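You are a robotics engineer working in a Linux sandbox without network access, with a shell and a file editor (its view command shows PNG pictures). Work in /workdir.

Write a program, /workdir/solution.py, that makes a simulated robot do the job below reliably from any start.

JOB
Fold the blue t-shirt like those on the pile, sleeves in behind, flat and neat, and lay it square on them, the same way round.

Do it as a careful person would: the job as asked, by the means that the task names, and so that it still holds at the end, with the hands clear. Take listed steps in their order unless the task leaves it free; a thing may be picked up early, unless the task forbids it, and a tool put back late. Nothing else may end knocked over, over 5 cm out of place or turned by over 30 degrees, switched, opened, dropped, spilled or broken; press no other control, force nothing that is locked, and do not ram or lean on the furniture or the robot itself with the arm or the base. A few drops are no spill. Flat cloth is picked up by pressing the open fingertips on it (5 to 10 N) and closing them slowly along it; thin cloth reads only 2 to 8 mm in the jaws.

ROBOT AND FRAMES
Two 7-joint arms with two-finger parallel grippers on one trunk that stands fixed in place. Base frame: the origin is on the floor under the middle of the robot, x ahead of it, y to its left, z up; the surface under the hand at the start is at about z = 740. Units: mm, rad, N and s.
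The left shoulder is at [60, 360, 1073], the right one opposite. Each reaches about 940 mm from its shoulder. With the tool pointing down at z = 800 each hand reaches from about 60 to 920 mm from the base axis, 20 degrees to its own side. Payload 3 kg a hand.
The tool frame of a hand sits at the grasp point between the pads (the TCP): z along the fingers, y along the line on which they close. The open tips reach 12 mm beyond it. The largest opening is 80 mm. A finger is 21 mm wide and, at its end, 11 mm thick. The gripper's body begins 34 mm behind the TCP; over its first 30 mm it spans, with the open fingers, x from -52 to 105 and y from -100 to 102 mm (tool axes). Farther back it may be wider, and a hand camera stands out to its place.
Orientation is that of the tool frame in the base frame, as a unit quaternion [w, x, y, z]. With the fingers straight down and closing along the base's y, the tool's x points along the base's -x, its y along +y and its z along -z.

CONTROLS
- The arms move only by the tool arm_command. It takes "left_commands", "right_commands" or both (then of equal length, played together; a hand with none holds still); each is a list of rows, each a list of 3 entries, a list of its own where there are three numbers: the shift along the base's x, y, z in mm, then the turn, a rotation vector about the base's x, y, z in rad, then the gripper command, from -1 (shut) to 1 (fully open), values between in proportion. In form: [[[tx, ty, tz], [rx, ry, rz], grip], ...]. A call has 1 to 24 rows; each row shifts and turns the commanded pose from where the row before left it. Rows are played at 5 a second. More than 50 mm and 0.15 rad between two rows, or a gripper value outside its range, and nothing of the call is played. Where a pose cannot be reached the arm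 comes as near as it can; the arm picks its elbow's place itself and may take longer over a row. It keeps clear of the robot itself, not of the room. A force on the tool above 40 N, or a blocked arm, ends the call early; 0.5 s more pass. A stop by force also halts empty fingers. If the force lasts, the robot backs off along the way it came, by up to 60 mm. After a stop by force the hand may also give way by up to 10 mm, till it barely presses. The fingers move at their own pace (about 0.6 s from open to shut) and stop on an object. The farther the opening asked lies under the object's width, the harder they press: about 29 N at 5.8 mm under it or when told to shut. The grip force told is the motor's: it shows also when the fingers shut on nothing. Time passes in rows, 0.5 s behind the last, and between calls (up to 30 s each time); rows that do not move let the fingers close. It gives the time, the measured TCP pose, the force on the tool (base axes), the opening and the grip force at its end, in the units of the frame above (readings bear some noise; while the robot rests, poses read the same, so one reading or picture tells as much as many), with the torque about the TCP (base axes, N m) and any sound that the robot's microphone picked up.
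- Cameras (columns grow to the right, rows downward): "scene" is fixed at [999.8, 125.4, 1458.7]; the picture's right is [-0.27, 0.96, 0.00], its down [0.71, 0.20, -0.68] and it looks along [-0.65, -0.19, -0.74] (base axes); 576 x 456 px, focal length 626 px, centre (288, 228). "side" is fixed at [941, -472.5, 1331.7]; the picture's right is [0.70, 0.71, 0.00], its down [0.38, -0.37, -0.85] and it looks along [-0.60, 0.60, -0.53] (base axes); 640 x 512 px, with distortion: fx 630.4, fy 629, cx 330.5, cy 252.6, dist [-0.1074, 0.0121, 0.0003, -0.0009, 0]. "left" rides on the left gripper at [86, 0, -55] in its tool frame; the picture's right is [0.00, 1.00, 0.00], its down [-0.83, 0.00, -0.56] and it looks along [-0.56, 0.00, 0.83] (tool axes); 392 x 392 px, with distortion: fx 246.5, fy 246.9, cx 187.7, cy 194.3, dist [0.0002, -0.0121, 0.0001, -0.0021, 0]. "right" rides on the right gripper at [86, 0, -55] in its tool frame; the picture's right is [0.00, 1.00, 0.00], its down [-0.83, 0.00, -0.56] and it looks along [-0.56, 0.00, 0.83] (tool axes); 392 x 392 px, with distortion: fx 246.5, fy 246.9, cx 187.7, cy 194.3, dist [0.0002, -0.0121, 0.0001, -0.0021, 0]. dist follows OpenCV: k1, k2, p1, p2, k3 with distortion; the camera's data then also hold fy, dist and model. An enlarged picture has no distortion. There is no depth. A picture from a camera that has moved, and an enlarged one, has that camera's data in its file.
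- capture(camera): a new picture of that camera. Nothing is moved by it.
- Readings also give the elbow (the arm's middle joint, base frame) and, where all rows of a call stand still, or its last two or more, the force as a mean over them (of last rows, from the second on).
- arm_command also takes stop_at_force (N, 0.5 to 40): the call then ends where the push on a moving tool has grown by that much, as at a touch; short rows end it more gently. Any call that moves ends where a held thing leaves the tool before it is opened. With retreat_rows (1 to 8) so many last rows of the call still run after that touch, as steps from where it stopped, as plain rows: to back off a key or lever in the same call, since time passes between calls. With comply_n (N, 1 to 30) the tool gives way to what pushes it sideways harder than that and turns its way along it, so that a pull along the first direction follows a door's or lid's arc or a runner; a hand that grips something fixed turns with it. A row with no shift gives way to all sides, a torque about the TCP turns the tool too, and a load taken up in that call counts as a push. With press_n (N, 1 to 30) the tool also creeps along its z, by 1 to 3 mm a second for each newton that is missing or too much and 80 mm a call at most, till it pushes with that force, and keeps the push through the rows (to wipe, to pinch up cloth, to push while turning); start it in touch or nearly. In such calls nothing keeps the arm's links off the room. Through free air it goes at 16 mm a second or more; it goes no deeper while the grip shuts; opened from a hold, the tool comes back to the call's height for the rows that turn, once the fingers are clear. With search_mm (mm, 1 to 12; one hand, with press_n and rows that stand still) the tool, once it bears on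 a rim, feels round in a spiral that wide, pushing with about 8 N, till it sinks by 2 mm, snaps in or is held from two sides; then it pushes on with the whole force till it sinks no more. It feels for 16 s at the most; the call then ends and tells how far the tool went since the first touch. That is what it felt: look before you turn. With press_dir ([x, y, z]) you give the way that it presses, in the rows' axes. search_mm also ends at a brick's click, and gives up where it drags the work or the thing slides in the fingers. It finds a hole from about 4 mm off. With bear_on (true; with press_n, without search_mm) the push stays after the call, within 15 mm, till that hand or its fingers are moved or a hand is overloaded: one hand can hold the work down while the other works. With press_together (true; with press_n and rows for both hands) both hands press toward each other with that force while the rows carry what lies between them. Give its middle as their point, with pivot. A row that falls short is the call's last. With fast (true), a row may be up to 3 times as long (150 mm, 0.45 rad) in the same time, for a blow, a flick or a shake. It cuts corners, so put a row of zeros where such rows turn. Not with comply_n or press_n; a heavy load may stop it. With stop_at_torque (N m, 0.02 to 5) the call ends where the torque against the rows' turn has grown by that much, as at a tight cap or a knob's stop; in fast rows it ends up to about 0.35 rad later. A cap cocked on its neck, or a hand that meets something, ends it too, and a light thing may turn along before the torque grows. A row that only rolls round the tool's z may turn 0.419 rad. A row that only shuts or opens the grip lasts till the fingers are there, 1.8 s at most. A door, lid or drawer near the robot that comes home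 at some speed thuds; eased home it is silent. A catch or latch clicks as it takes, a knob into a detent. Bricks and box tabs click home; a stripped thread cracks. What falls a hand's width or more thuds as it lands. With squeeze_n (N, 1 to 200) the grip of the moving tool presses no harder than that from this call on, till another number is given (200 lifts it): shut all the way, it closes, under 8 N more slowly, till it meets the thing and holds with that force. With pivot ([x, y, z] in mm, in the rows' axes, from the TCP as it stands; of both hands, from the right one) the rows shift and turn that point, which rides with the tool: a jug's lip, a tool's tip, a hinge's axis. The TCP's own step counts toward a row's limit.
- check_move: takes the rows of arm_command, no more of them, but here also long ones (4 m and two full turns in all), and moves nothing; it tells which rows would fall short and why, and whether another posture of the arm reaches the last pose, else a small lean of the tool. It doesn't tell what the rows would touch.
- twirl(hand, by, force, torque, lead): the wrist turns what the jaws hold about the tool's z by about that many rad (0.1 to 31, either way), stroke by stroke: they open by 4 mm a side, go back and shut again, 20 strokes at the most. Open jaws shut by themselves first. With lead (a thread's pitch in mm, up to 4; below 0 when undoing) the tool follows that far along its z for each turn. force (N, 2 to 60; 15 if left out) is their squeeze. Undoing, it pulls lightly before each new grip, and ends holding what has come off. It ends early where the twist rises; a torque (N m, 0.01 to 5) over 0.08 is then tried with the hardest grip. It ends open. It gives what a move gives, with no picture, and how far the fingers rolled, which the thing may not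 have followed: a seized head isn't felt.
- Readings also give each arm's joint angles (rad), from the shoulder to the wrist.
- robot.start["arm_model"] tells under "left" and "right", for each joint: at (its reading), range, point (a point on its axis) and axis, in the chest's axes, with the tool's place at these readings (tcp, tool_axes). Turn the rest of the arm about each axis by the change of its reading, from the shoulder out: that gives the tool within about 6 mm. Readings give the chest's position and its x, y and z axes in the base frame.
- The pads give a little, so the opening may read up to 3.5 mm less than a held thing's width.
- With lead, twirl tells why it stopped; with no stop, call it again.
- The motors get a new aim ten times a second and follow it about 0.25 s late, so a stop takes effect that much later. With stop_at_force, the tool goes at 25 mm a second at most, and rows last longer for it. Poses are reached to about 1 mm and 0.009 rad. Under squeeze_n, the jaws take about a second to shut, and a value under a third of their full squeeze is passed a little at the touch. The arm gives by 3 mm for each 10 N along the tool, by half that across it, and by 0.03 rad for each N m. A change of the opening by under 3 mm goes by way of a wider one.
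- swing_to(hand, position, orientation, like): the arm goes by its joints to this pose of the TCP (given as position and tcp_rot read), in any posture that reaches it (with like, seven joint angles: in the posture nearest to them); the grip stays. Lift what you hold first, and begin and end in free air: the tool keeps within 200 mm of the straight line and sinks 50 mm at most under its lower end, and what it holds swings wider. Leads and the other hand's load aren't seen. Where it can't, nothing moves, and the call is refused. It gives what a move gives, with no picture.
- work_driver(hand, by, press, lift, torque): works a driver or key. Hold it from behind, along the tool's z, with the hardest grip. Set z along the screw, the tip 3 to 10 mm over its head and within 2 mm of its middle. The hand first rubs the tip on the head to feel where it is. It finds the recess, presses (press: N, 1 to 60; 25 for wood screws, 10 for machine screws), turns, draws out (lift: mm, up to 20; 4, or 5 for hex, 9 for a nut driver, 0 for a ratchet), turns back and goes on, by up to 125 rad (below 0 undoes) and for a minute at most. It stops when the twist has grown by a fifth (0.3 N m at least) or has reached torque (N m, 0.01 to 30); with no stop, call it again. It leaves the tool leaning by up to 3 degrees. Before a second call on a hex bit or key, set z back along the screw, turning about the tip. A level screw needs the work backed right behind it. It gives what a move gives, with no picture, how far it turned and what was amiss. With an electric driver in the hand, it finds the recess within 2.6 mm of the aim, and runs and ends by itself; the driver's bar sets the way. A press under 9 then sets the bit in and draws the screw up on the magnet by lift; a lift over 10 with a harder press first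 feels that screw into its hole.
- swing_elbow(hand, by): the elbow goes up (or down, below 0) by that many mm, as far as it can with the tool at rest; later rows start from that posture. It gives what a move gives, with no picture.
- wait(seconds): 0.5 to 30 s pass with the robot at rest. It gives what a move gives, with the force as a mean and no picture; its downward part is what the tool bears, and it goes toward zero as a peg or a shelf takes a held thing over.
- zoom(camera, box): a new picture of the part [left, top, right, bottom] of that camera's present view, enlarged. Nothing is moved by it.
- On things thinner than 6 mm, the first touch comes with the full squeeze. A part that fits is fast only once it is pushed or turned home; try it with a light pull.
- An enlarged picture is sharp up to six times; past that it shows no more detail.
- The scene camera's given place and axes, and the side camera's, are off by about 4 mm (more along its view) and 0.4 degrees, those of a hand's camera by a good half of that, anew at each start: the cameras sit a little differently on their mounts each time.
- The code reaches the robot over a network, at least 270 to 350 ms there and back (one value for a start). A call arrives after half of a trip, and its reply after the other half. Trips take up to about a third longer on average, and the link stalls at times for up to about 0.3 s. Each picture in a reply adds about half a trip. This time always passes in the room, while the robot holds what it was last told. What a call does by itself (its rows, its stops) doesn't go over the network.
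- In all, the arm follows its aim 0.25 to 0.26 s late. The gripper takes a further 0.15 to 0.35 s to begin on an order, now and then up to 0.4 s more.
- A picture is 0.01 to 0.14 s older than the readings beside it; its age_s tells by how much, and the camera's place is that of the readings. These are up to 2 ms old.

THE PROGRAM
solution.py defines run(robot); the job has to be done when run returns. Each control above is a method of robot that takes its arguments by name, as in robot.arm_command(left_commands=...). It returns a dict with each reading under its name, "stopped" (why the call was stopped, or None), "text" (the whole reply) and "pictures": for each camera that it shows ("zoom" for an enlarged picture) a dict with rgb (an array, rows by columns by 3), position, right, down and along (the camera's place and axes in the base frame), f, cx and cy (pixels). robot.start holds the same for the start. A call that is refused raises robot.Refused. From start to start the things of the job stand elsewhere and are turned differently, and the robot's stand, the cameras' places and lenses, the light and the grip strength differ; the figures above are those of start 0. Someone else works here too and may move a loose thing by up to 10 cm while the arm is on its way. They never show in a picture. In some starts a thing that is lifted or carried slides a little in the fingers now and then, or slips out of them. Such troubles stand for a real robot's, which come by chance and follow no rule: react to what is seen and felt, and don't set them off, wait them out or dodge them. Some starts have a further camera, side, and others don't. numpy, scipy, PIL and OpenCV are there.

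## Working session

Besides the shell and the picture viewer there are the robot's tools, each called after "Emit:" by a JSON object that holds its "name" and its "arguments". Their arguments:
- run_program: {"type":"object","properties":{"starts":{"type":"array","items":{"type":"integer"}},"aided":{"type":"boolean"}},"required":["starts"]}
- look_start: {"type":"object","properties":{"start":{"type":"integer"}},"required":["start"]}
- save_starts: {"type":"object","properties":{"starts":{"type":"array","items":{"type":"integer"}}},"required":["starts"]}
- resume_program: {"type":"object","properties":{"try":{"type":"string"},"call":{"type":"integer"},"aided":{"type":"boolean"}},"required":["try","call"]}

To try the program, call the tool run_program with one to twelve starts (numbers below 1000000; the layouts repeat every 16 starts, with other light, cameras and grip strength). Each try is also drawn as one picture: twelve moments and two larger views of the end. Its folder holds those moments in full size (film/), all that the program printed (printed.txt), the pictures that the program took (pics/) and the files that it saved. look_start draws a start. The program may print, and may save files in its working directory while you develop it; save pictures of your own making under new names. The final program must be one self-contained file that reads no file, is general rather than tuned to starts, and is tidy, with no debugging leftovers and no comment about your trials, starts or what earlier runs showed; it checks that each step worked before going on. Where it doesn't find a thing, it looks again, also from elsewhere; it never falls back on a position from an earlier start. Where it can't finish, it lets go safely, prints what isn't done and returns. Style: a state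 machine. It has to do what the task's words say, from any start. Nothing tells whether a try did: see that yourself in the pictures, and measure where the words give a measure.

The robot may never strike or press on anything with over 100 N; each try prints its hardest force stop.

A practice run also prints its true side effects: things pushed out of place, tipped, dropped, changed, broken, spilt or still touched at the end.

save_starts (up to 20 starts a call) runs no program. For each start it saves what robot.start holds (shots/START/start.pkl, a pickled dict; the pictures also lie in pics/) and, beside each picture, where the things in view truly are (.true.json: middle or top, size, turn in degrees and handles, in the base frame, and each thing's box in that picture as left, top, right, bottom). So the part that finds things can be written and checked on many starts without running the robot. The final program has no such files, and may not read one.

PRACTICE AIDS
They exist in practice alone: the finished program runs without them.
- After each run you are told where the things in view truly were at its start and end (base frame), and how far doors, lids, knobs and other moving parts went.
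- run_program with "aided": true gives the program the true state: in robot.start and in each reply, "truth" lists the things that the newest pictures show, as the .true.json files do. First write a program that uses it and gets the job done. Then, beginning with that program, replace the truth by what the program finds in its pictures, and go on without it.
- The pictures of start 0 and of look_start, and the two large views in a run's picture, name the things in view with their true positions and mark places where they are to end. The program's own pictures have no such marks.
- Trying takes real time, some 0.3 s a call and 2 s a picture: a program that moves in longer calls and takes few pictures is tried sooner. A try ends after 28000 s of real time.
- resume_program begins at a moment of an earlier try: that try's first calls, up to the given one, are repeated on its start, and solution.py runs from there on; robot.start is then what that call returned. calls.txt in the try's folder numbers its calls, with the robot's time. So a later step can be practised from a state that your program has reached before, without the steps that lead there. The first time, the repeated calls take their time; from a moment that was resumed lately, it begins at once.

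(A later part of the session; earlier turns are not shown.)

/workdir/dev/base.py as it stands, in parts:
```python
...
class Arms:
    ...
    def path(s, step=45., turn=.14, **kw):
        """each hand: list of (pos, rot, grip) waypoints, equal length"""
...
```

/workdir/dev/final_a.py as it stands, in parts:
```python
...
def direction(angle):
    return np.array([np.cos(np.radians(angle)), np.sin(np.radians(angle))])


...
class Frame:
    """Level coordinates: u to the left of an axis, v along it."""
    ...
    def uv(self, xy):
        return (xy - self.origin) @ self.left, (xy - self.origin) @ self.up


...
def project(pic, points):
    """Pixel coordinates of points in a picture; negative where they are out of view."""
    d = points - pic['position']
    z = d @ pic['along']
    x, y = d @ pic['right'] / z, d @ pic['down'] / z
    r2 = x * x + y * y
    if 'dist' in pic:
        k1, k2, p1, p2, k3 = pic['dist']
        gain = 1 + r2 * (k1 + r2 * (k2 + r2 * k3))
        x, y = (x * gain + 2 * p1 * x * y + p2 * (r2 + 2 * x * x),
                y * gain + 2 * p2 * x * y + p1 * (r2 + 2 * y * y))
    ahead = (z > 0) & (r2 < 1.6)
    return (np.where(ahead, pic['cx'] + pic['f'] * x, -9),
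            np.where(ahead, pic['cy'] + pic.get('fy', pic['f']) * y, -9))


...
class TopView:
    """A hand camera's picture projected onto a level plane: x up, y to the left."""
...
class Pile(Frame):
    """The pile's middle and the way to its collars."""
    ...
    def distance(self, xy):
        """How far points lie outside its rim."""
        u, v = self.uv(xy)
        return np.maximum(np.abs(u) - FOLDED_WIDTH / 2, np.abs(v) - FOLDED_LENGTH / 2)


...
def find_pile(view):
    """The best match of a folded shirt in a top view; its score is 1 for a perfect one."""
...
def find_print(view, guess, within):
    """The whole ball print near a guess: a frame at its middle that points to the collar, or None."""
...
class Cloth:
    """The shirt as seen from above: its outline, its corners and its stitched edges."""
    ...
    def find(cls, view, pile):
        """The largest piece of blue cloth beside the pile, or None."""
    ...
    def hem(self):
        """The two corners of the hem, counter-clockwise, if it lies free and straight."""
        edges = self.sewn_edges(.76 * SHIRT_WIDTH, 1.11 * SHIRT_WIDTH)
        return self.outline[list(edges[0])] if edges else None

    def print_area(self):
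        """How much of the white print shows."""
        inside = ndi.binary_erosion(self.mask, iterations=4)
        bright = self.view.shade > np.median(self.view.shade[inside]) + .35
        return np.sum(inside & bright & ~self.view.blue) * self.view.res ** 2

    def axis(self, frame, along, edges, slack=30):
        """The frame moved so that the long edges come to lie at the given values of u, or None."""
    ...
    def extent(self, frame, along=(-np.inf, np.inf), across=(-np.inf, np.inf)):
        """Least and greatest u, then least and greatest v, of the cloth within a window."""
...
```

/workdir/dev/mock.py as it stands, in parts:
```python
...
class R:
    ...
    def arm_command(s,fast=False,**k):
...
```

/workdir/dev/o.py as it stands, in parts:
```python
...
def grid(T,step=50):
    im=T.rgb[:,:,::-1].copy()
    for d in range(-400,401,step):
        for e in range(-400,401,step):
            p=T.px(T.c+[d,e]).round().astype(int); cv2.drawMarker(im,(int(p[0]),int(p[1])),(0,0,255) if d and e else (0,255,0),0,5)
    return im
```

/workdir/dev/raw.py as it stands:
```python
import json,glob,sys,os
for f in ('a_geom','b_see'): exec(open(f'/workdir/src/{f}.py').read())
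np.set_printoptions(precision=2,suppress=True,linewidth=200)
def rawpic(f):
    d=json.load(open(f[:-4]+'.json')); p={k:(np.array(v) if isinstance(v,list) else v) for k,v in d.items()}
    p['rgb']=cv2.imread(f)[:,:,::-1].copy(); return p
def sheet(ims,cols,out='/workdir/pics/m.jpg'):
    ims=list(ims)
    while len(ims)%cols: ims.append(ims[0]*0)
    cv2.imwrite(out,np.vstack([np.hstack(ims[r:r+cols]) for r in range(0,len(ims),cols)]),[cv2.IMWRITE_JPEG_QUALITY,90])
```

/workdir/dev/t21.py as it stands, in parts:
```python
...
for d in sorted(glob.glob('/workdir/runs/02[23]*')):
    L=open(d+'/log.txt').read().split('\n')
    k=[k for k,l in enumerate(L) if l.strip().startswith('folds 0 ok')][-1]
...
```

View /workdir/pics/m.jpg

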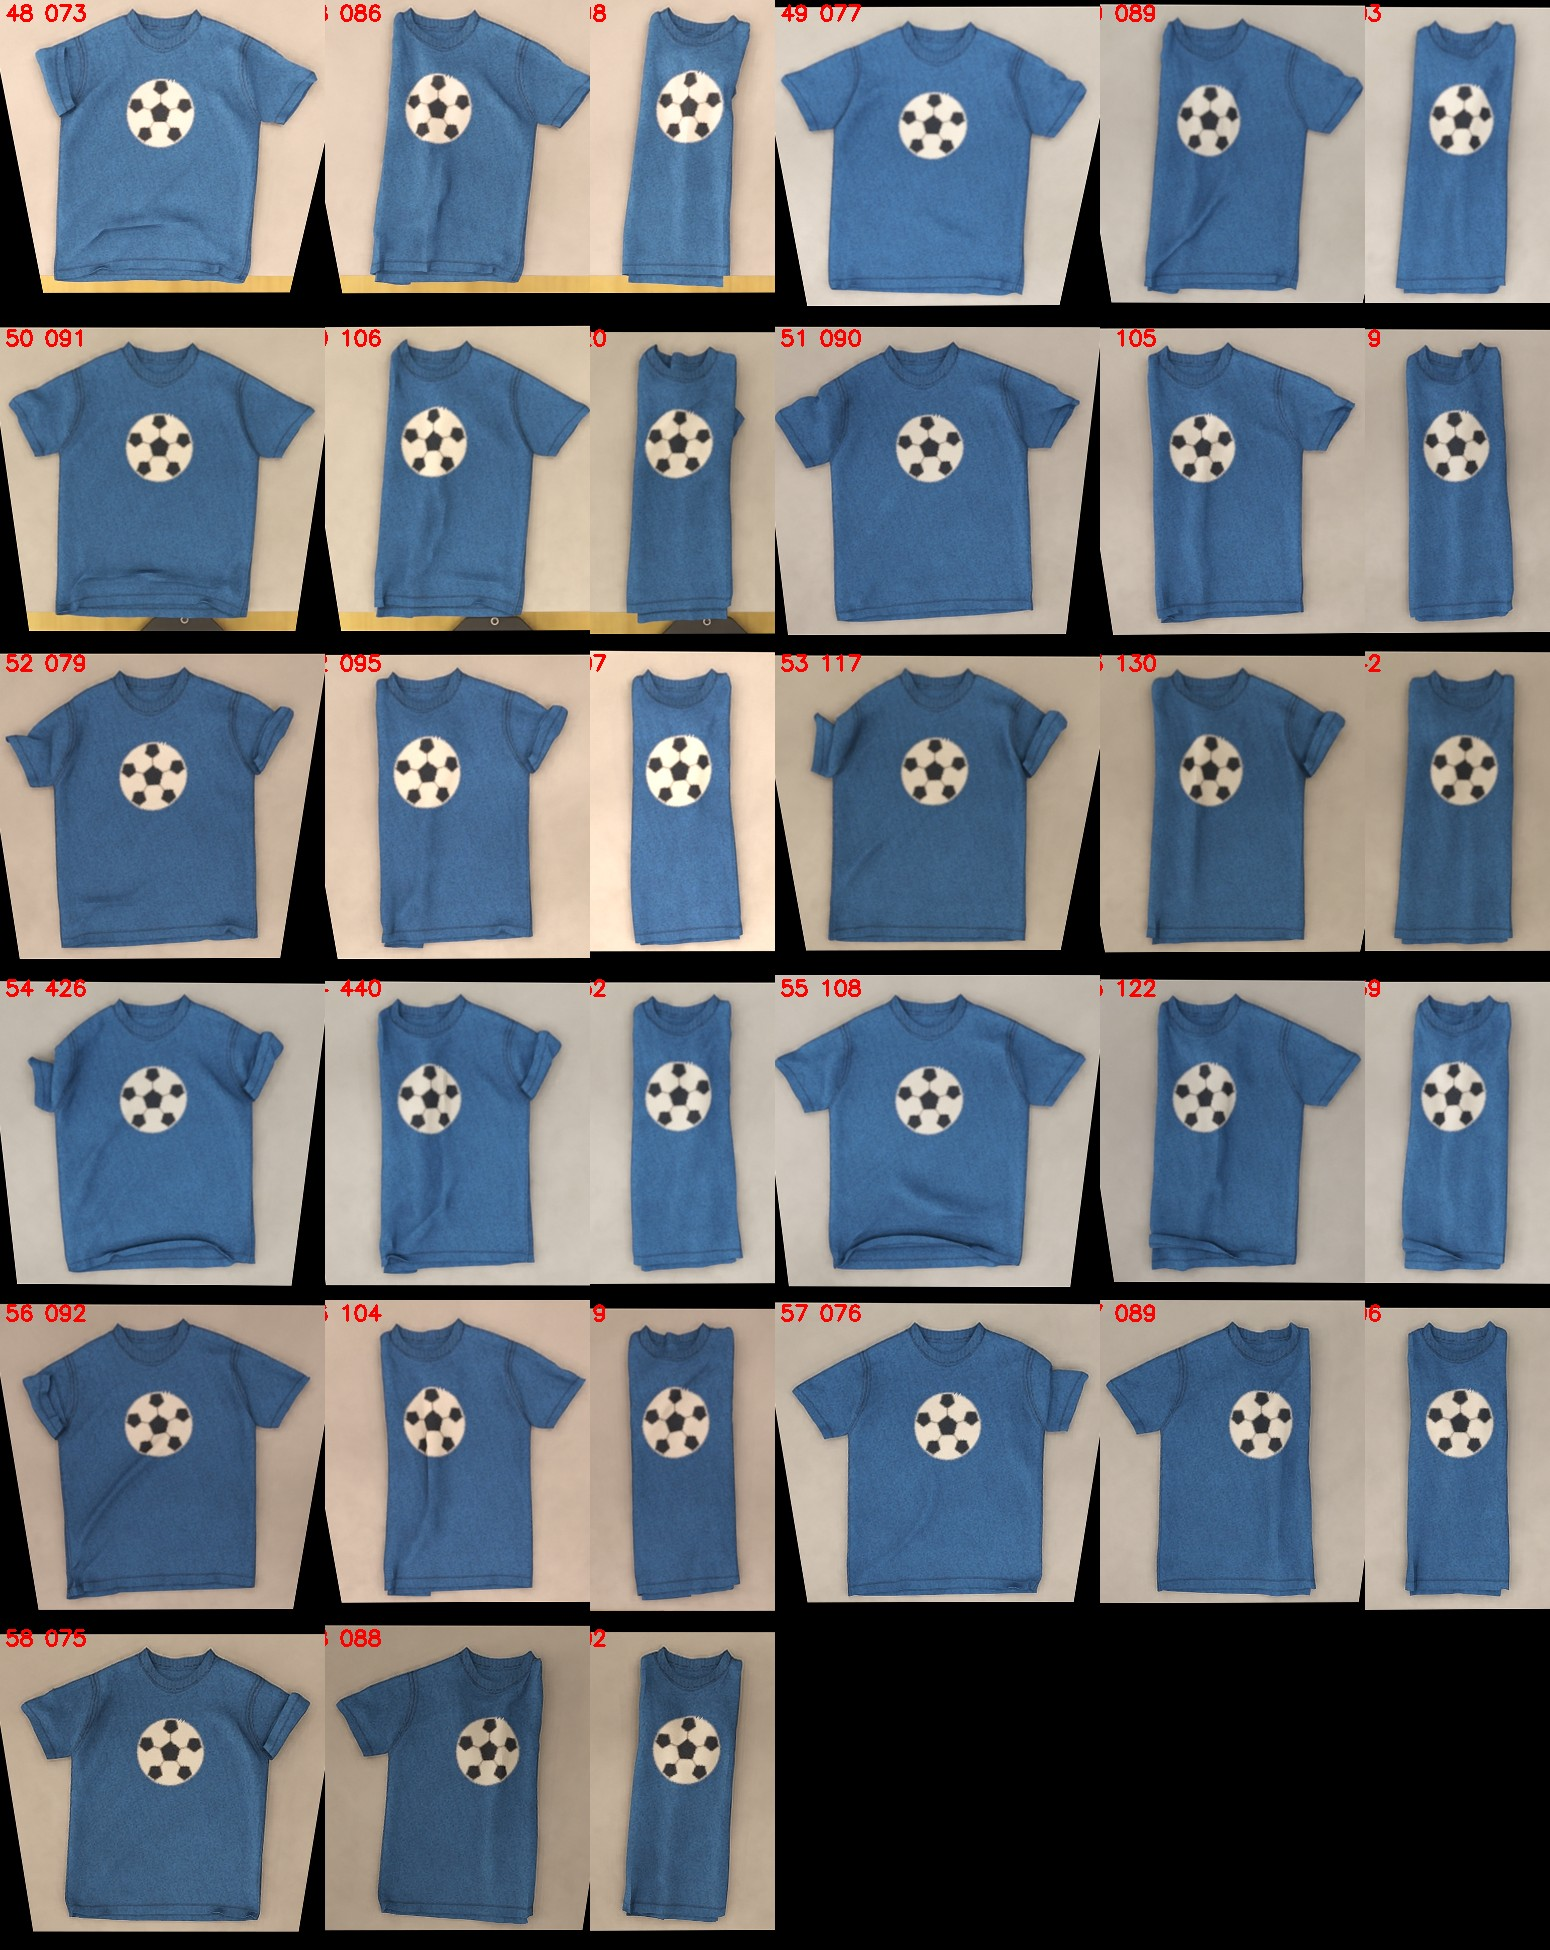

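```bash
cd /workdir; python3 - <<'E'
exec(open('/workdir/dev/raw.py').read())
ims=[]
pile=Pile([533,-312],direction(-10))
for f in sorted(glob.glob('runs/028_start54/pics/*_zoom.png')):
    p=rawpic(f); c=p['position']+p['along']*(746-p['position'][2])/p['along'][2]
    V=TopView(p,c,500,746,2.); C=Cloth.find(V,pile); c=C.middle
    V=TopView(p,c,320,746,1.); C=Cloth.find(V,pile)
    ball=find_print(V,Frame([600,90],[1,0]),130)
    s=''
    if ball:
        fr=C.axis(ball,(-200,-60),[155,-155]); s=f'ball {ball.origin} {ball.yaw:.0f} axis {fr and round(fr.yaw,1)} ext {C.extent(fr or ball).round()}'
    print(os.path.basename(f),round(C.area/1e3),'hem',C.hem() is not None,round(C.print_area()),s)
    im=cv2.resize(V.rgb[:,:,::-1],(256,256),interpolation=cv2.INTER_AREA); cv2.putText(im,os.path.basename(f)[:3],(5,20),0,.7,(0,0,255),2); ims.append(im)
sheet(ims,6)
E
```

```text
010_zoom.png 30 hem False 0 
023_zoom.png 50 hem False 0 
038_zoom.png 97 hem False 5639 ball [480.5  96.7] 18 axis None ext [-171.  245. -171.  235.]
052_zoom.png 105 hem True 0 
066_zoom.png 121 hem False 5611 ball [589.23 102.73] 3 axis 1.2 ext [-233.  198. -221.  153.]
076_zoom.png 136 hem True 5484 ball [573.12 108.45] 7 axis 2.6 ext [-233.  197. -268.  153.]
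091_zoom.png 102 hem False 5393 ball [575.65 144.32] 4 axis None ext [-238.   79. -269.  150.]
106_zoom.png 66 hem False 5783 ball [579.65 105.96] 3 axis None ext [ -92.   70. -273.  152.]
136_zoom.png 43 hem False 0 
149_zoom.png 27 hem False 0 
163_zoom.png 47 hem False 1527 
174_zoom.png 20 hem False 0 
186_zoom.png 29 hem False 0 
198_zoom.png 58 hem False 0 
210_zoom.png 102 hem True 0 
222_zoom.png 115 hem False 5734 ball [577.81  86.87] 4 axis 2.7 ext [-209.  188. -214.  155.]
233_zoom.png 50 hem False 2804 
246_zoom.png 26 hem False 0 
259_zoom.png 59 hem True 0 
271_zoom.png 96 hem False 0 
284_zoom.png 102 hem True 880 
297_zoom.png 49 hem False 0 
308_zoom.png 42 hem True 0 
319_zoom.png 43 hem False 0 
331_zoom.png 47 hem False 0 
345_zoom.png 94 hem False 0 
358_zoom.png 101 hem True 500 
370_zoom.png 50 hem False 0 
382_zoom.png 57 hem False 0 
394_zoom.png 53 hem False 0 
406_zoom.png 106 hem True 0 
418_zoom.png 119 hem False 5507 ball [587.78  95.31] 3 axis 2.2 ext [-198.  186. -223.  154.]
426_zoom.png 132 hem True 5390 ball [582.93  94.06] 2 axis 2.1 ext [-198.  186. -269.  153.]
440_zoom.png 102 hem False 4740 ball [583.7 121. ] 3 axis None ext [-200.   87. -271.  153.]
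452_zoom.png 68 hem False 5578 ball [588.1   84.04] 2 axis None ext [ -87.   80. -273.  152.]
```

View /workdir/pics/m.jpg

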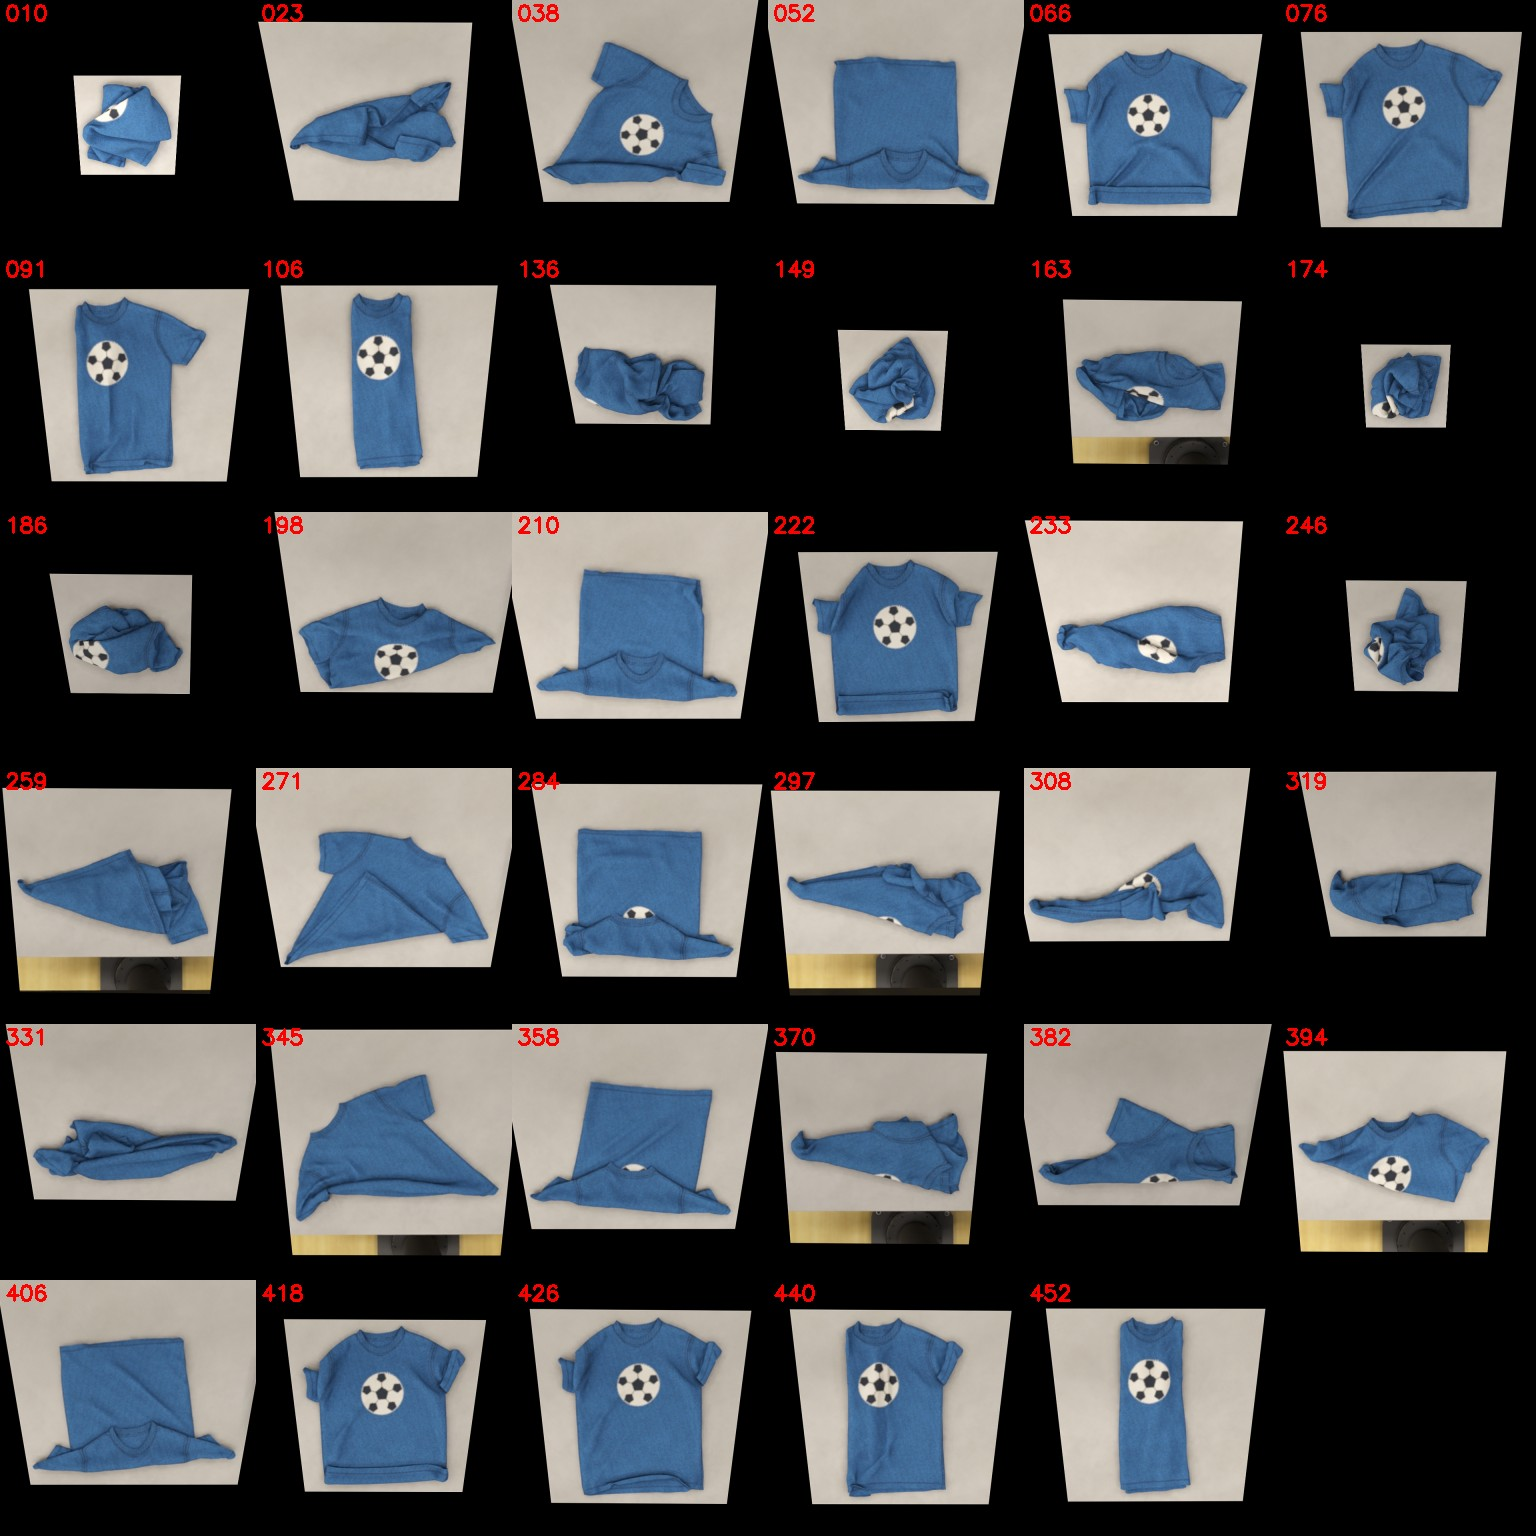

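```bash
cd /workdir; python3 - <<'E'
exec(open('/workdir/dev/raw.py').read())
ims=[]
p=rawpic('runs/028_start54/pics/122_right.png'); V=TopView(p,[530,-309],170,794,.85); ims.append(V.rgb[:,:,::-1].copy())
for k in range(48,59):
    im=cv2.imread(f'runs/028_start{k}/film.png'); h,w=im.shape[:2]
    im=im[600:,:640]
    b=(im[...,0].astype(int)-im[...,2]>40)
    lab,n=ndi.label(ndi.binary_closing(b,iterations=3)); 
    if n:
        sz=ndi.sum(b,lab,range(1,n+1)); y,x=ndi.center_of_mass(lab==1+sz.argmax())
    else: y,x=200,320
    y=int(np.clip(y,90,310)); x=int(np.clip(x,90,550))
    c=cv2.resize(im[y-90:y+90,x-90:x+90],(400,400),interpolation=cv2.INTER_CUBIC); cv2.putText(c,str(k),(5,20),0,.7,(0,0,255),2); ims.append(c)
sheet(ims,4)
E
```

```text
(no output)
```

View /workdir/pics/m.jpg

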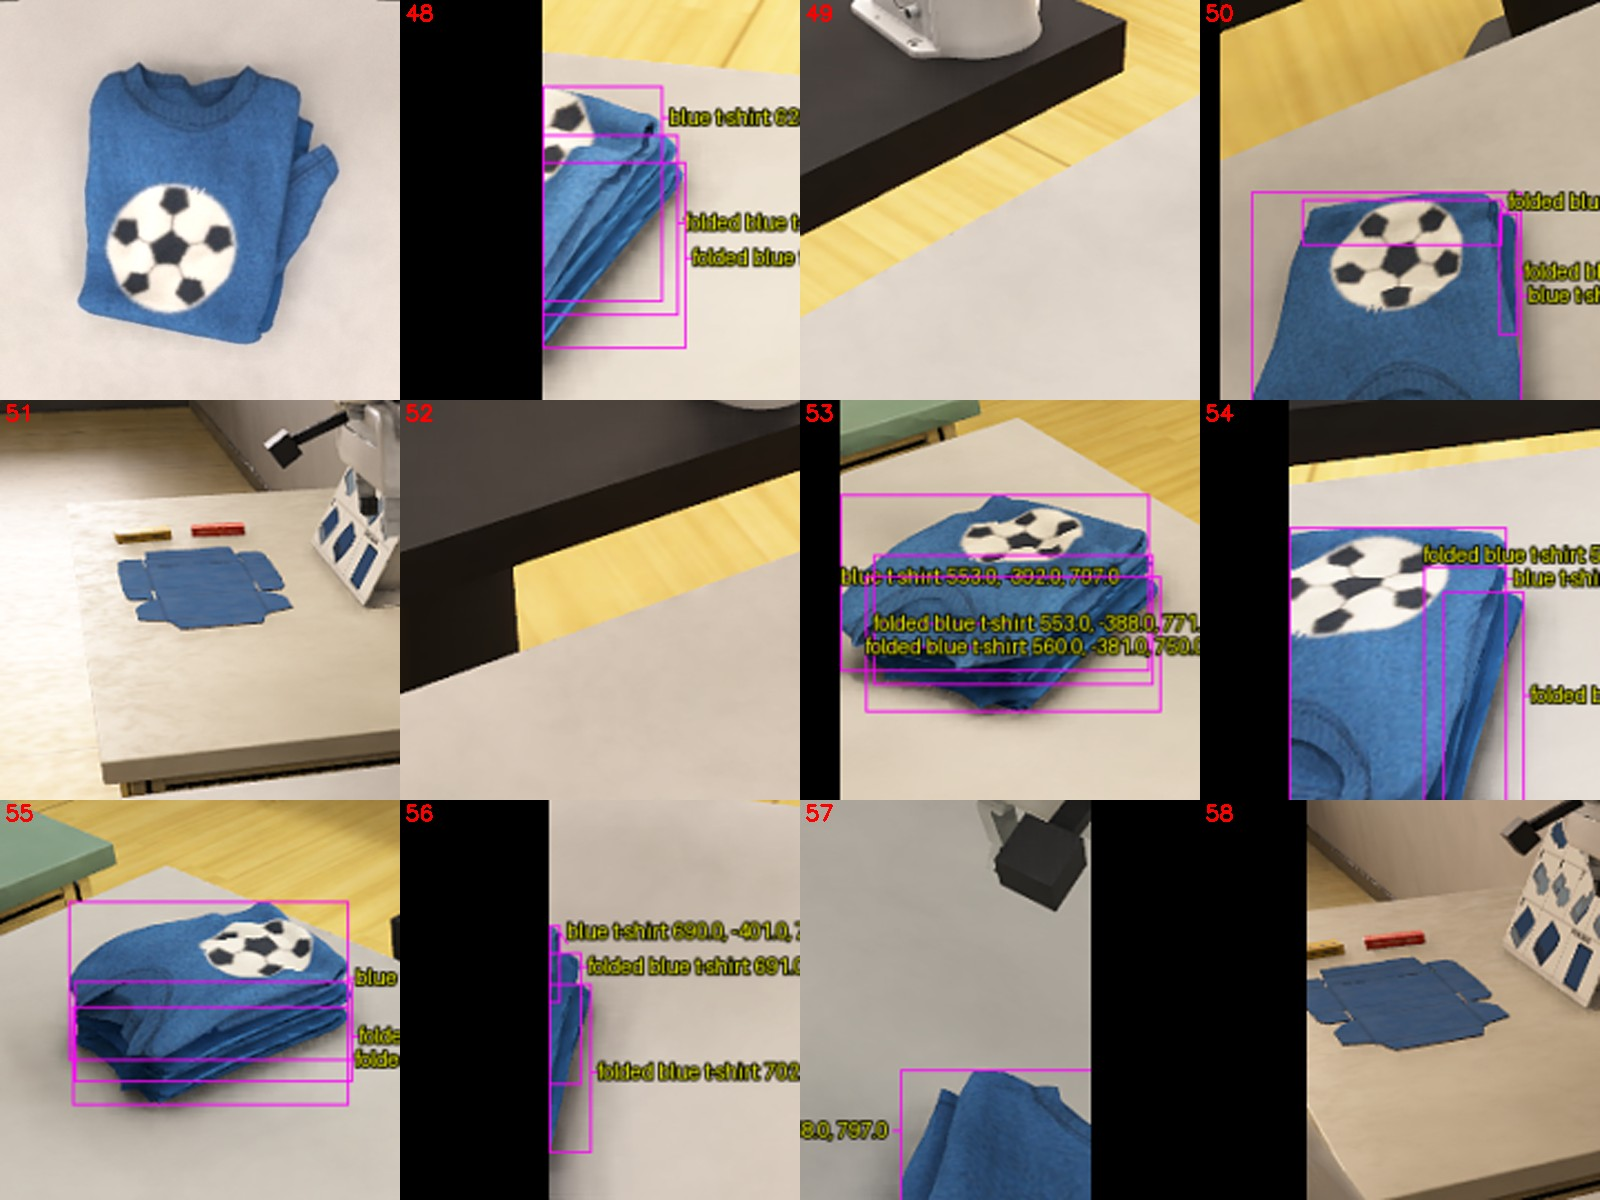

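```bash
cd /workdir; cat > dev/meas.py <<'E'
exec(open('/workdir/dev/raw.py').read())
def balanced(p):
    t=np.median(p['rgb'],axis=(0,1)); return dict(p,rgb=np.clip(p['rgb']*(np.array([180,170,155])/t),0,255).astype('u1')) if 'TABLE_GREY' not in globals() else dict(p,rgb=np.clip(p['rgb']*(TABLE_GREY/t),0,255).astype('u1'))
def meas(f,z=797):
    p=balanced(rawpic(f))
    V=TopView(p,p['position'][:2]+[10,0],300,z,1.); P=find_pile(V)
    V=TopView(p,P.origin,170,z,1.)
    lab,n=ndi.label(ndi.binary_opening(V.blue,iterations=1)); sz=ndi.sum(V.blue,lab,range(1,n+1)); m=ndi.binary_fill_holes(lab==1+sz.argmax())
    pts=V.grid[m]; u,v=P.uv(pts)
    (c,(w,h),a)=cv2.minAreaRect(pts.astype('f'))
    ws=[(round(u[(v>a)&(v<b)].min()),round(u[(v>a)&(v<b)].max())) for a,b in ((-100,-50),(-50,20),(20,100))]
    return P,V,f"s={P.score:.2f} rect {min(w,h):.0f}x{max(w,h):.0f} fill {m.sum()/w/h:.2f} u {ws} v {v.min():.0f} {v.max():.0f} over {P.distance(pts).max():.0f} area>14 {np.sum(P.distance(pts)>14)} >18 {np.sum(P.distance(pts)>18)} >22 {np.sum(P.distance(pts)>22)}"
if __name__=='__main__':
    ims=[]
    for d in sorted(sum((glob.glob(f'/workdir/runs/{r}_start*') for r in sys.argv[1:]),[])):
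        fs=sorted(glob.glob(d+'/pics/*_right.png'))
        if os.path.exists(d+'/log.txt') and glob.glob(d+'/*_end.jpg'): fs=fs[:-len(glob.glob(d+'/*_end.jpg'))]
        P,V,s=meas(fs[-1]); print(d[-12:],s)
        im=cv2.resize(V.rgb[:,:,::-1],(400,400),interpolation=cv2.INTER_CUBIC); cv2.putText(im,d.split('start')[-1],(5,20),0,.7,(0,0,255),2); ims.append(im)
    sheet(ims,4)
E
python3 dev/meas.py 023 024 028; python3 - <<'E'
import sys; sys.argv=['x']; __name__='m'
exec(open('/workdir/dev/meas.py').read())
for k,n in ((48,101),(49,105),(51,121),(53,144),(54,108)): print('pile',k,meas(f'/workdir/runs/028_start{k}/pics/{n}_right.png',780)[2])
E
```

```text
/023_start21 s=0.72 rect 212x213 fill 0.59 u [(-86, 81), (-106, 90), (-119, 92)] v -110 104 over 31 area>14 532 >18 290 >22 155
/023_start22 s=0.73 rect 205x222 fill 0.83 u [(-90, 84), (-98, 97), (-101, 105)] v -115 108 over 17 area>14 59 >18 0 >22 0
/023_start24 s=0.73 rect 188x221 fill 0.89 u [(-84, 89), (-93, 94), (-93, 95)] v -113 108 over 7 area>14 0 >18 0 >22 0
/023_start25 s=0.76 rect 180x224 fill 0.91 u [(-87, 81), (-90, 86), (-91, 91)] v -114 112 over 5 area>14 0 >18 0 >22 0
/023_start26 s=0.71 rect 189x217 fill 0.90 u [(-82, 91), (-94, 92), (-96, 92)] v -111 106 over 8 area>14 0 >18 0 >22 0
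/023_start27 s=0.72 rect 193x218 fill 0.86 u [(-77, 91), (-93, 90), (-99, 94)] v -112 107 over 11 area>14 0 >18 0 >22 0
/023_start29 s=0.77 rect 195x225 fill 0.88 u [(-89, 86), (-99, 92), (-97, 97)] v -113 113 over 11 area>14 0 >18 0 >22 0
/023_start30 s=0.72 rect 193x217 fill 0.85 u [(-85, 82), (-91, 93), (-94, 99)] v -112 106 over 11 area>14 0 >18 0 >22 0
/024_start33 s=0.76 rect 192x218 fill 0.90 u [(-86, 86), (-96, 94), (-97, 95)] v -113 108 over 9 area>14 0 >18 0 >22 0
/024_start35 s=0.75 rect 169x203 fill 0.68 u [(-82, 82), (-84, 83), (-84, 85)] v -98 105 over -3 area>14 0 >18 0 >22 0
/024_start36 s=0.75 rect 188x211 fill 0.91 u [(-86, 89), (-91, 90), (-94, 93)] v -111 100 over 6 area>14 0 >18 0 >22 0
/024_start37 s=0.72 rect 194x217 fill 0.86 u [(-82, 88), (-89, 95), (-96, 98)] v -113 104 over 10 area>14 0 >18 0 >22 0
/024_start38 s=0.75 rect 203x223 fill 0.84 u [(-85, 85), (-97, 96), (-101, 102)] v -114 112 over 14 area>14 0 >18 0 >22 0
/024_start39 s=0.74 rect 187x221 fill 0.86 u [(-80, 84), (-88, 89), (-94, 91)] v -114 110 over 6 area>14 0 >18 0 >22 0
/024_start44 s=0.74 rect 196x219 fill 0.88 u [(-86, 89), (-94, 93), (-96, 100)] v -112 108 over 12 area>14 0 >18 0 >22 0
/024_start47 s=0.72 rect 202x217 fill 0.85 u [(-88, 89), (-103, 92), (-106, 96)] v -114 105 over 18 area>14 114 >18 0 >22 0
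/028_start48 s=0.79 rect 186x217 fill 0.65 u [(-84, 82), (-92, 91), (-94, 91)] v -111 107 over 6 area>14 0 >18 0 >22 0
/028_start49 s=0.75 rect 199x221 fill 0.84 u [(-83, 85), (-93, 92), (-103, 95)] v -112 111 over 15 area>14 46 >18 0 >22 0
/028_start50 s=0.71 rect 209x216 fill 0.82 u [(-88, 79), (-97, 95), (-110, 99)] v -111 105 over 22 area>14 245 >18 84 >22 0
/028_start51 s=0.75 rect 187x218 fill 0.87 u [(-82, 81), (-90, 92), (-94, 94)] v -113 106 over 6 area>14 0 >18 0 >22 0
/028_start52 s=0.73 rect 195x219 fill 0.86 u [(-85, 81), (-101, 90), (-104, 90)] v -112 107 over 16 area>14 31 >18 0 >22 0
/028_start53 s=0.71 rect 208x216 fill 0.86 u [(-85, 90), (-95, 102), (-102, 106)] v -111 107 over 18 area>14 207 >18 6 >22 0
/028_start54 s=0.76 rect 181x224 fill 0.90 u [(-86, 82), (-90, 89), (-91, 90)] v -114 112 over 4 area>14 0 >18 0 >22 0
/028_start55 s=0.77 rect 184x216 fill 0.64 u [(-90, 76), (-90, 90), (-93, 90)] v -112 110 over 5 area>14 0 >18 0 >22 0
/028_start56 s=0.75 rect 193x217 fill 0.86 u [(-88, 78), (-92, 91), (-96, 97)] v -112 107 over 9 area>14 0 >18 0 >22 0
/028_start57 s=0.73 rect 192x217 fill 0.85 u [(-81, 83), (-86, 93), (-98, 96)] v -112 105 over 10 area>14 0 >18 0 >22 0
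/028_start58 s=0.77 rect 193x222 fill 0.85 u [(-82, 81), (-90, 90), (-93, 100)] v -112 111 over 12 area>14 0 >18 0 >22 0
/028_start59 s=0.76 rect 172x212 fill 0.69 u [(-84, 85), (-85, 86), (-86, 87)] v -102 110 over 1 area>14 0 >18 0 >22 0
pile 48 s=0.84 rect 179x215 fill 0.68 u [(-87, 87), (-89, 88), (-90, 89)] v -105 110 over 2 area>14 0 >18 0 >22 0
pile 49 s=0.83 rect 177x212 fill 0.68 u [(-86, 86), (-88, 88), (-89, 88)] v -103 109 over 1 area>14 0 >18 0 >22 0
pile 51 s=0.81 rect 175x209 fill 0.68 u [(-85, 85), (-87, 86), (-87, 88)] v -102 108 over -0 area>14 0 >18 0 >22 0
pile 53 s=0.83 rect 177x212 fill 0.68 u [(-86, 86), (-88, 87), (-88, 89)] v -103 109 over 1 area>14 0 >18 0 >22 0
pile 54 s=0.83 rect 177x213 fill 0.68 u [(-86, 86), (-88, 87), (-88, 89)] v -103 109 over 1 area>14 0 >18 0 >22 0
```

```bash
cd /workdir; python3 - <<'E'
L=[l.split() for l in open('runs/028_start54/calls.txt')]
prev=0; line=''; n=0
for l in L:
    t=float(l[1]); k=l[3]
    line+=f" {k[0] if k!='check_move' else 'K'}{t-prev:.1f}"; prev=t
    if k=='zoom': print(l[0],round(t),line); line=''
print(line)
E
ls runs/028_start54/film; grep -h -A8 "^HANG" runs/02[234]*/log.txt | grep -c "left the\|leaves\|left the tool"; grep -h "TROUBLE" runs/02[234]*/log.txt | cut -c1-150 | sort | uniq -c
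```

```text
9 10  a1.7 c0.3 c0.4 a1.6 c0.3 c0.4 a4.2 c0.3 z0.4
19 30  a1.4 a1.9 a1.6 a3.2 a3.0 a4.3 a2.3 a2.2 c0.3 z0.5
30 53  K0.6 a3.5 a1.6 a2.4 a2.4 a2.6 a3.1 a2.1 a3.3 c0.3 z0.5
41 78  K0.7 a2.9 a1.6 a6.9 a2.7 a2.0 a3.3 a2.0 a2.5 c0.3 z0.6
52 100  K0.6 a2.6 a1.6 a3.5 a2.7 a1.6 a3.7 a1.9 a2.4 c0.2 z0.6
60 112  a2.9 a3.0 a1.4 a2.6 c0.3 a1.4 c0.3 z0.6
72 140  a3.7 a2.7 a1.7 a6.2 a2.6 a3.3 a1.8 a2.7 c0.3 a2.2 c0.3 z0.6
84 162  a3.0 a3.0 a1.6 a1.8 a2.0 a2.8 a2.5 a2.7 c0.3 a1.4 c0.3 z0.6
109 221  a2.5 c0.2 a2.1 s2.9 K0.3 a2.6 a1.6 a6.2 a4.7 a3.8 a1.9 a2.8 c0.3 a1.9 a1.5 a4.0 a2.0 a3.0 a1.6 a2.0 a3.8 a2.1 a3.9 c0.3 z0.5
120 251  a2.3 a3.4 a1.6 a2.8 a2.1 a3.6 a7.0 a3.1 s3.8 c0.3 z0.5
132 276  a1.4 a2.6 a1.5 a6.2 a2.5 a3.7 a1.8 a2.3 c0.3 a1.8 c0.3 z0.5
142 305  a2.2 a2.7 a1.6 a6.8 a2.0 a3.5 a6.2 a3.2 c0.3 z0.5
152 325  a2.2 a2.7 a1.6 a1.3 a2.3 a4.4 a1.9 a2.3 c0.3 z0.5
163 351  a2.4 a2.8 a1.6 a1.0 a6.7 a2.3 a3.8 a1.8 a3.0 c0.3 z0.5
174 374  K0.6 a3.3 a1.6 a3.1 a3.2 a2.3 a3.0 a2.7 a3.1 c0.3 z0.5
185 395  K0.6 a3.2 a1.6 a1.8 a2.5 a1.4 a3.6 a2.2 a3.2 c0.3 z0.5
195 420  a2.3 a3.1 a1.6 a4.2 a2.2 a4.3 a2.6 a3.5 c0.3 z0.6
206 451  K0.6 a3.1 a1.6 a6.2 a2.6 a2.7 a4.2 a6.3 a2.5 c0.3 z0.5
218 477  a1.4 a2.0 a1.5 a6.2 a2.2 a4.4 a1.7 a3.0 c0.3 a2.4 c0.3 z0.5
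229 504  K0.6 a3.7 a1.6 a6.9 a3.2 a2.8 a3.0 a1.8 a3.5 c0.3 z0.5
241 536  K0.6 a4.0 a1.6 a6.8 a2.7 a1.9 a3.2 a2.0 a3.3 s4.3 c0.3 z0.5
253 557  a1.4 a2.1 a1.6 a2.7 a2.2 a3.6 a2.0 a2.4 c0.3 a2.5 c0.3 z0.5
264 581  K0.7 a4.0 a1.7 a2.6 a2.6 a2.7 a3.0 a2.0 a3.6 c0.3 z0.5
274 605  a1.6 a2.0 a1.6 a6.7 a2.4 a4.4 a2.0 a2.5 c0.3 z0.6
285 634  a3.1 s3.7 a2.5 a1.6 a6.7 a2.2 a3.8 a1.8 a2.4 c0.3 z0.5
298 657  K0.7 a2.5 a1.6 a2.0 a2.6 a2.7 a3.0 a1.8 a3.3 c0.3 a2.2 c0.3 z0.6
310 686  K0.7 a4.4 a1.6 a3.4 a2.8 a2.2 a3.2 a2.6 a2.4 s4.6 c0.3 z0.5
322 712  a1.6 a2.2 a1.6 a6.8 a2.2 a3.6 a2.0 a2.9 c0.3 a2.4 c0.3 z0.6
333 735  K0.6 a3.5 a1.6 a2.5 a2.6 a2.4 a3.0 a2.1 a3.1 c0.3 z0.5
345 758  a2.3 a2.0 a1.6 a3.4 a2.4 a3.6 a1.8 a2.9 c0.3 a2.5 c0.2 z0.6
356 783  K0.7 a3.7 a1.6 a3.4 a2.5 a2.6 a3.0 a2.6 a3.8 c0.3 z0.6
367 805  K0.6 a3.2 a1.6 a3.3 a2.5 a1.5 a3.6 a2.0 a2.4 c0.3 z0.5
375 821  a3.8 a3.2 a2.4 a3.7 c0.3 a2.3 c0.3 z0.6
388 850  a3.8 s3.7 a2.9 a1.6 a3.4 a1.9 a2.6 a2.0 a3.4 c0.3 a2.2 c0.3 z0.6
400 877  a3.1 a2.8 a1.6 a6.1 a1.8 a3.6 a2.5 a2.6 c0.3 a2.2 c0.3 z0.6
 a3.4 c0.3 a2.9 s3.6 K0.3 a2.4 a1.6 a7.5 a3.8 a3.7 a1.8 a3.4 c0.3 a3.0
00_0s.png
01_41s.png
02_65s.png
03_110s.png
04_160s.png
05_227s.png
06_290s.png
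07_401s.png
08_554s.png
09_723s.png
10_804s.png
11_916s.png
0
      1 TROUBLE a pose was out of reach
      7 TROUBLE no cloth in the fingers
      1 TROUBLE stopped in row 1 (right hand): the force on the tool passed its limit at 40 N (the readings are from after the stop); the commanded pose is no
     26 TROUBLE the pile is out of reach
```

```bash
cd /workdir; cat > solution.py <<'E'
def run(robot):
    print(robot.start['text'])
    g = 36 / 40 - 1
    r = robot.arm_command(left_commands=[[[0, 0, dz], [0, 0, 0], g] for dz in (0, 15, 30)], right_commands=[[[0, 0, dz], [0, 0, 0], g] for dz in (0, 15, 30)])
    print(r['text'])
E
sed -n 108,120p runs/028_start54/calls.txt
```

```text
108 220.2 s capture
109 220.7 s zoom
110 223.0 s arm_command
111 226.4 s arm_command
112 228.0 s arm_command
113 230.8 s arm_command
114 232.9 s arm_command
115 236.5 s arm_command
116 243.5 s arm_command
117 246.6 s arm_command
118 250.4 s swing_to
119 250.7 s capture
120 251.2 s zoom
```

Emit:
{"name": "resume_program", "arguments": {"try": "028_start54", "call": 115}}

```text
start 54: the program ran to its end; ended at 223 s after 1 calls; force stops 1, the hardest at 40 N; side effects: none; picture: runs/030_start54/film.png
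truly, at the start (base frame, mm): blue t-shirt middle [545.0, -1.0, 762.0]; folded blue t-shirt middle [531.0, -309.0, 771.0], turned -100.0 degrees; folded blue t-shirt middle [540.0, -311.0, 750.0], turned -103.0 degrees
truly, at the end (base frame, mm): blue t-shirt middle [440.0, 291.0, 761.0]; folded blue t-shirt middle [539.0, -313.0, 750.0], turned -106.0 degrees; folded blue t-shirt middle [529.0, -312.0, 771.0], turned -104.0 degrees
t: 220.7
left_position: [518.8, 519.3, 1031.2]
left_tcp_rot: [0.003, 0.003, 1.0, 0.0]
left_ft_force: [-0.4, 0.2, -0.8]
left_torque: [0.0, -0.02, 0.01]
left_gripper_width: 80.1
left_gripper_force: 0.0
left_joint angles: [-0.077, -0.145, -0.253, 2.342, -0.042, 0.934, -0.307]
left_elbow: [90.6, 382.5, 1397.5]
right_position: [545.5, 96.4, 799.9]
right_tcp_rot: [0.19, -0.508, 0.833, 0.108]
right_ft_force: [0.3, 0.2, -0.4]
right_torque: [0.0, 0.04, -0.05]
right_gripper_width: 0.0
right_gripper_force: 23.3
right_joint angles: [-1.737, -0.841, 2.491, 1.871, 1.482, 0.478, -1.401]
right_elbow: [155.3, -93.6, 1233.6]
right joints allow a turn about the tool's z of: [3.316, -2.269]
chest position: [-0.2, -0.2, 1073.1]
chest axes: [[1.0, 0.0, 0.0], [0.0, 1.0, 0.0], [0.0, 0.0, 1.0]]
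stops so far: 1, the hardest at 40 N
t: 222.7
left_position: [518.9, 519.2, 1077.3]
left_tcp_rot: [0.004, 0.003, 1.0, 0.0]
left_ft_force: [0.1, -0.3, 0.5]
left_torque: [0.0, 0.02, 0.02]
left_gripper_width: 36.2
left_gripper_force: 0.1
left_joint angles: [-0.079, -0.197, -0.246, 2.271, -0.052, 1.054, -0.298]
left_elbow: [72.6, 381.9, 1399.1]
right_position: [544.4, 96.4, 844.8]
right_tcp_rot: [0.19, -0.508, 0.833, 0.108]
right_ft_force: [-0.5, -0.2, 0.5]
right_torque: [-0.03, 0.0, -0.02]
right_gripper_width: 35.8
right_gripper_force: 0.1
right_joint angles: [-1.672, -0.757, 2.41, 1.922, 1.382, 0.51, -1.318]
right_elbow: [139.9, -104.6, 1260.7]
left joints allow a turn about the tool's z of: [4.014, -2.443]
right joints allow a turn about the tool's z of: [3.316, -2.443]
chest position: [-0.3, -0.3, 1073.1]
chest axes: [[1.0, 0.0, 0.0001], [0.0, 1.0, 0.0001], [-0.0001, -0.0001, 1.0]]
stops so far: 1, the hardest at 40 N
```

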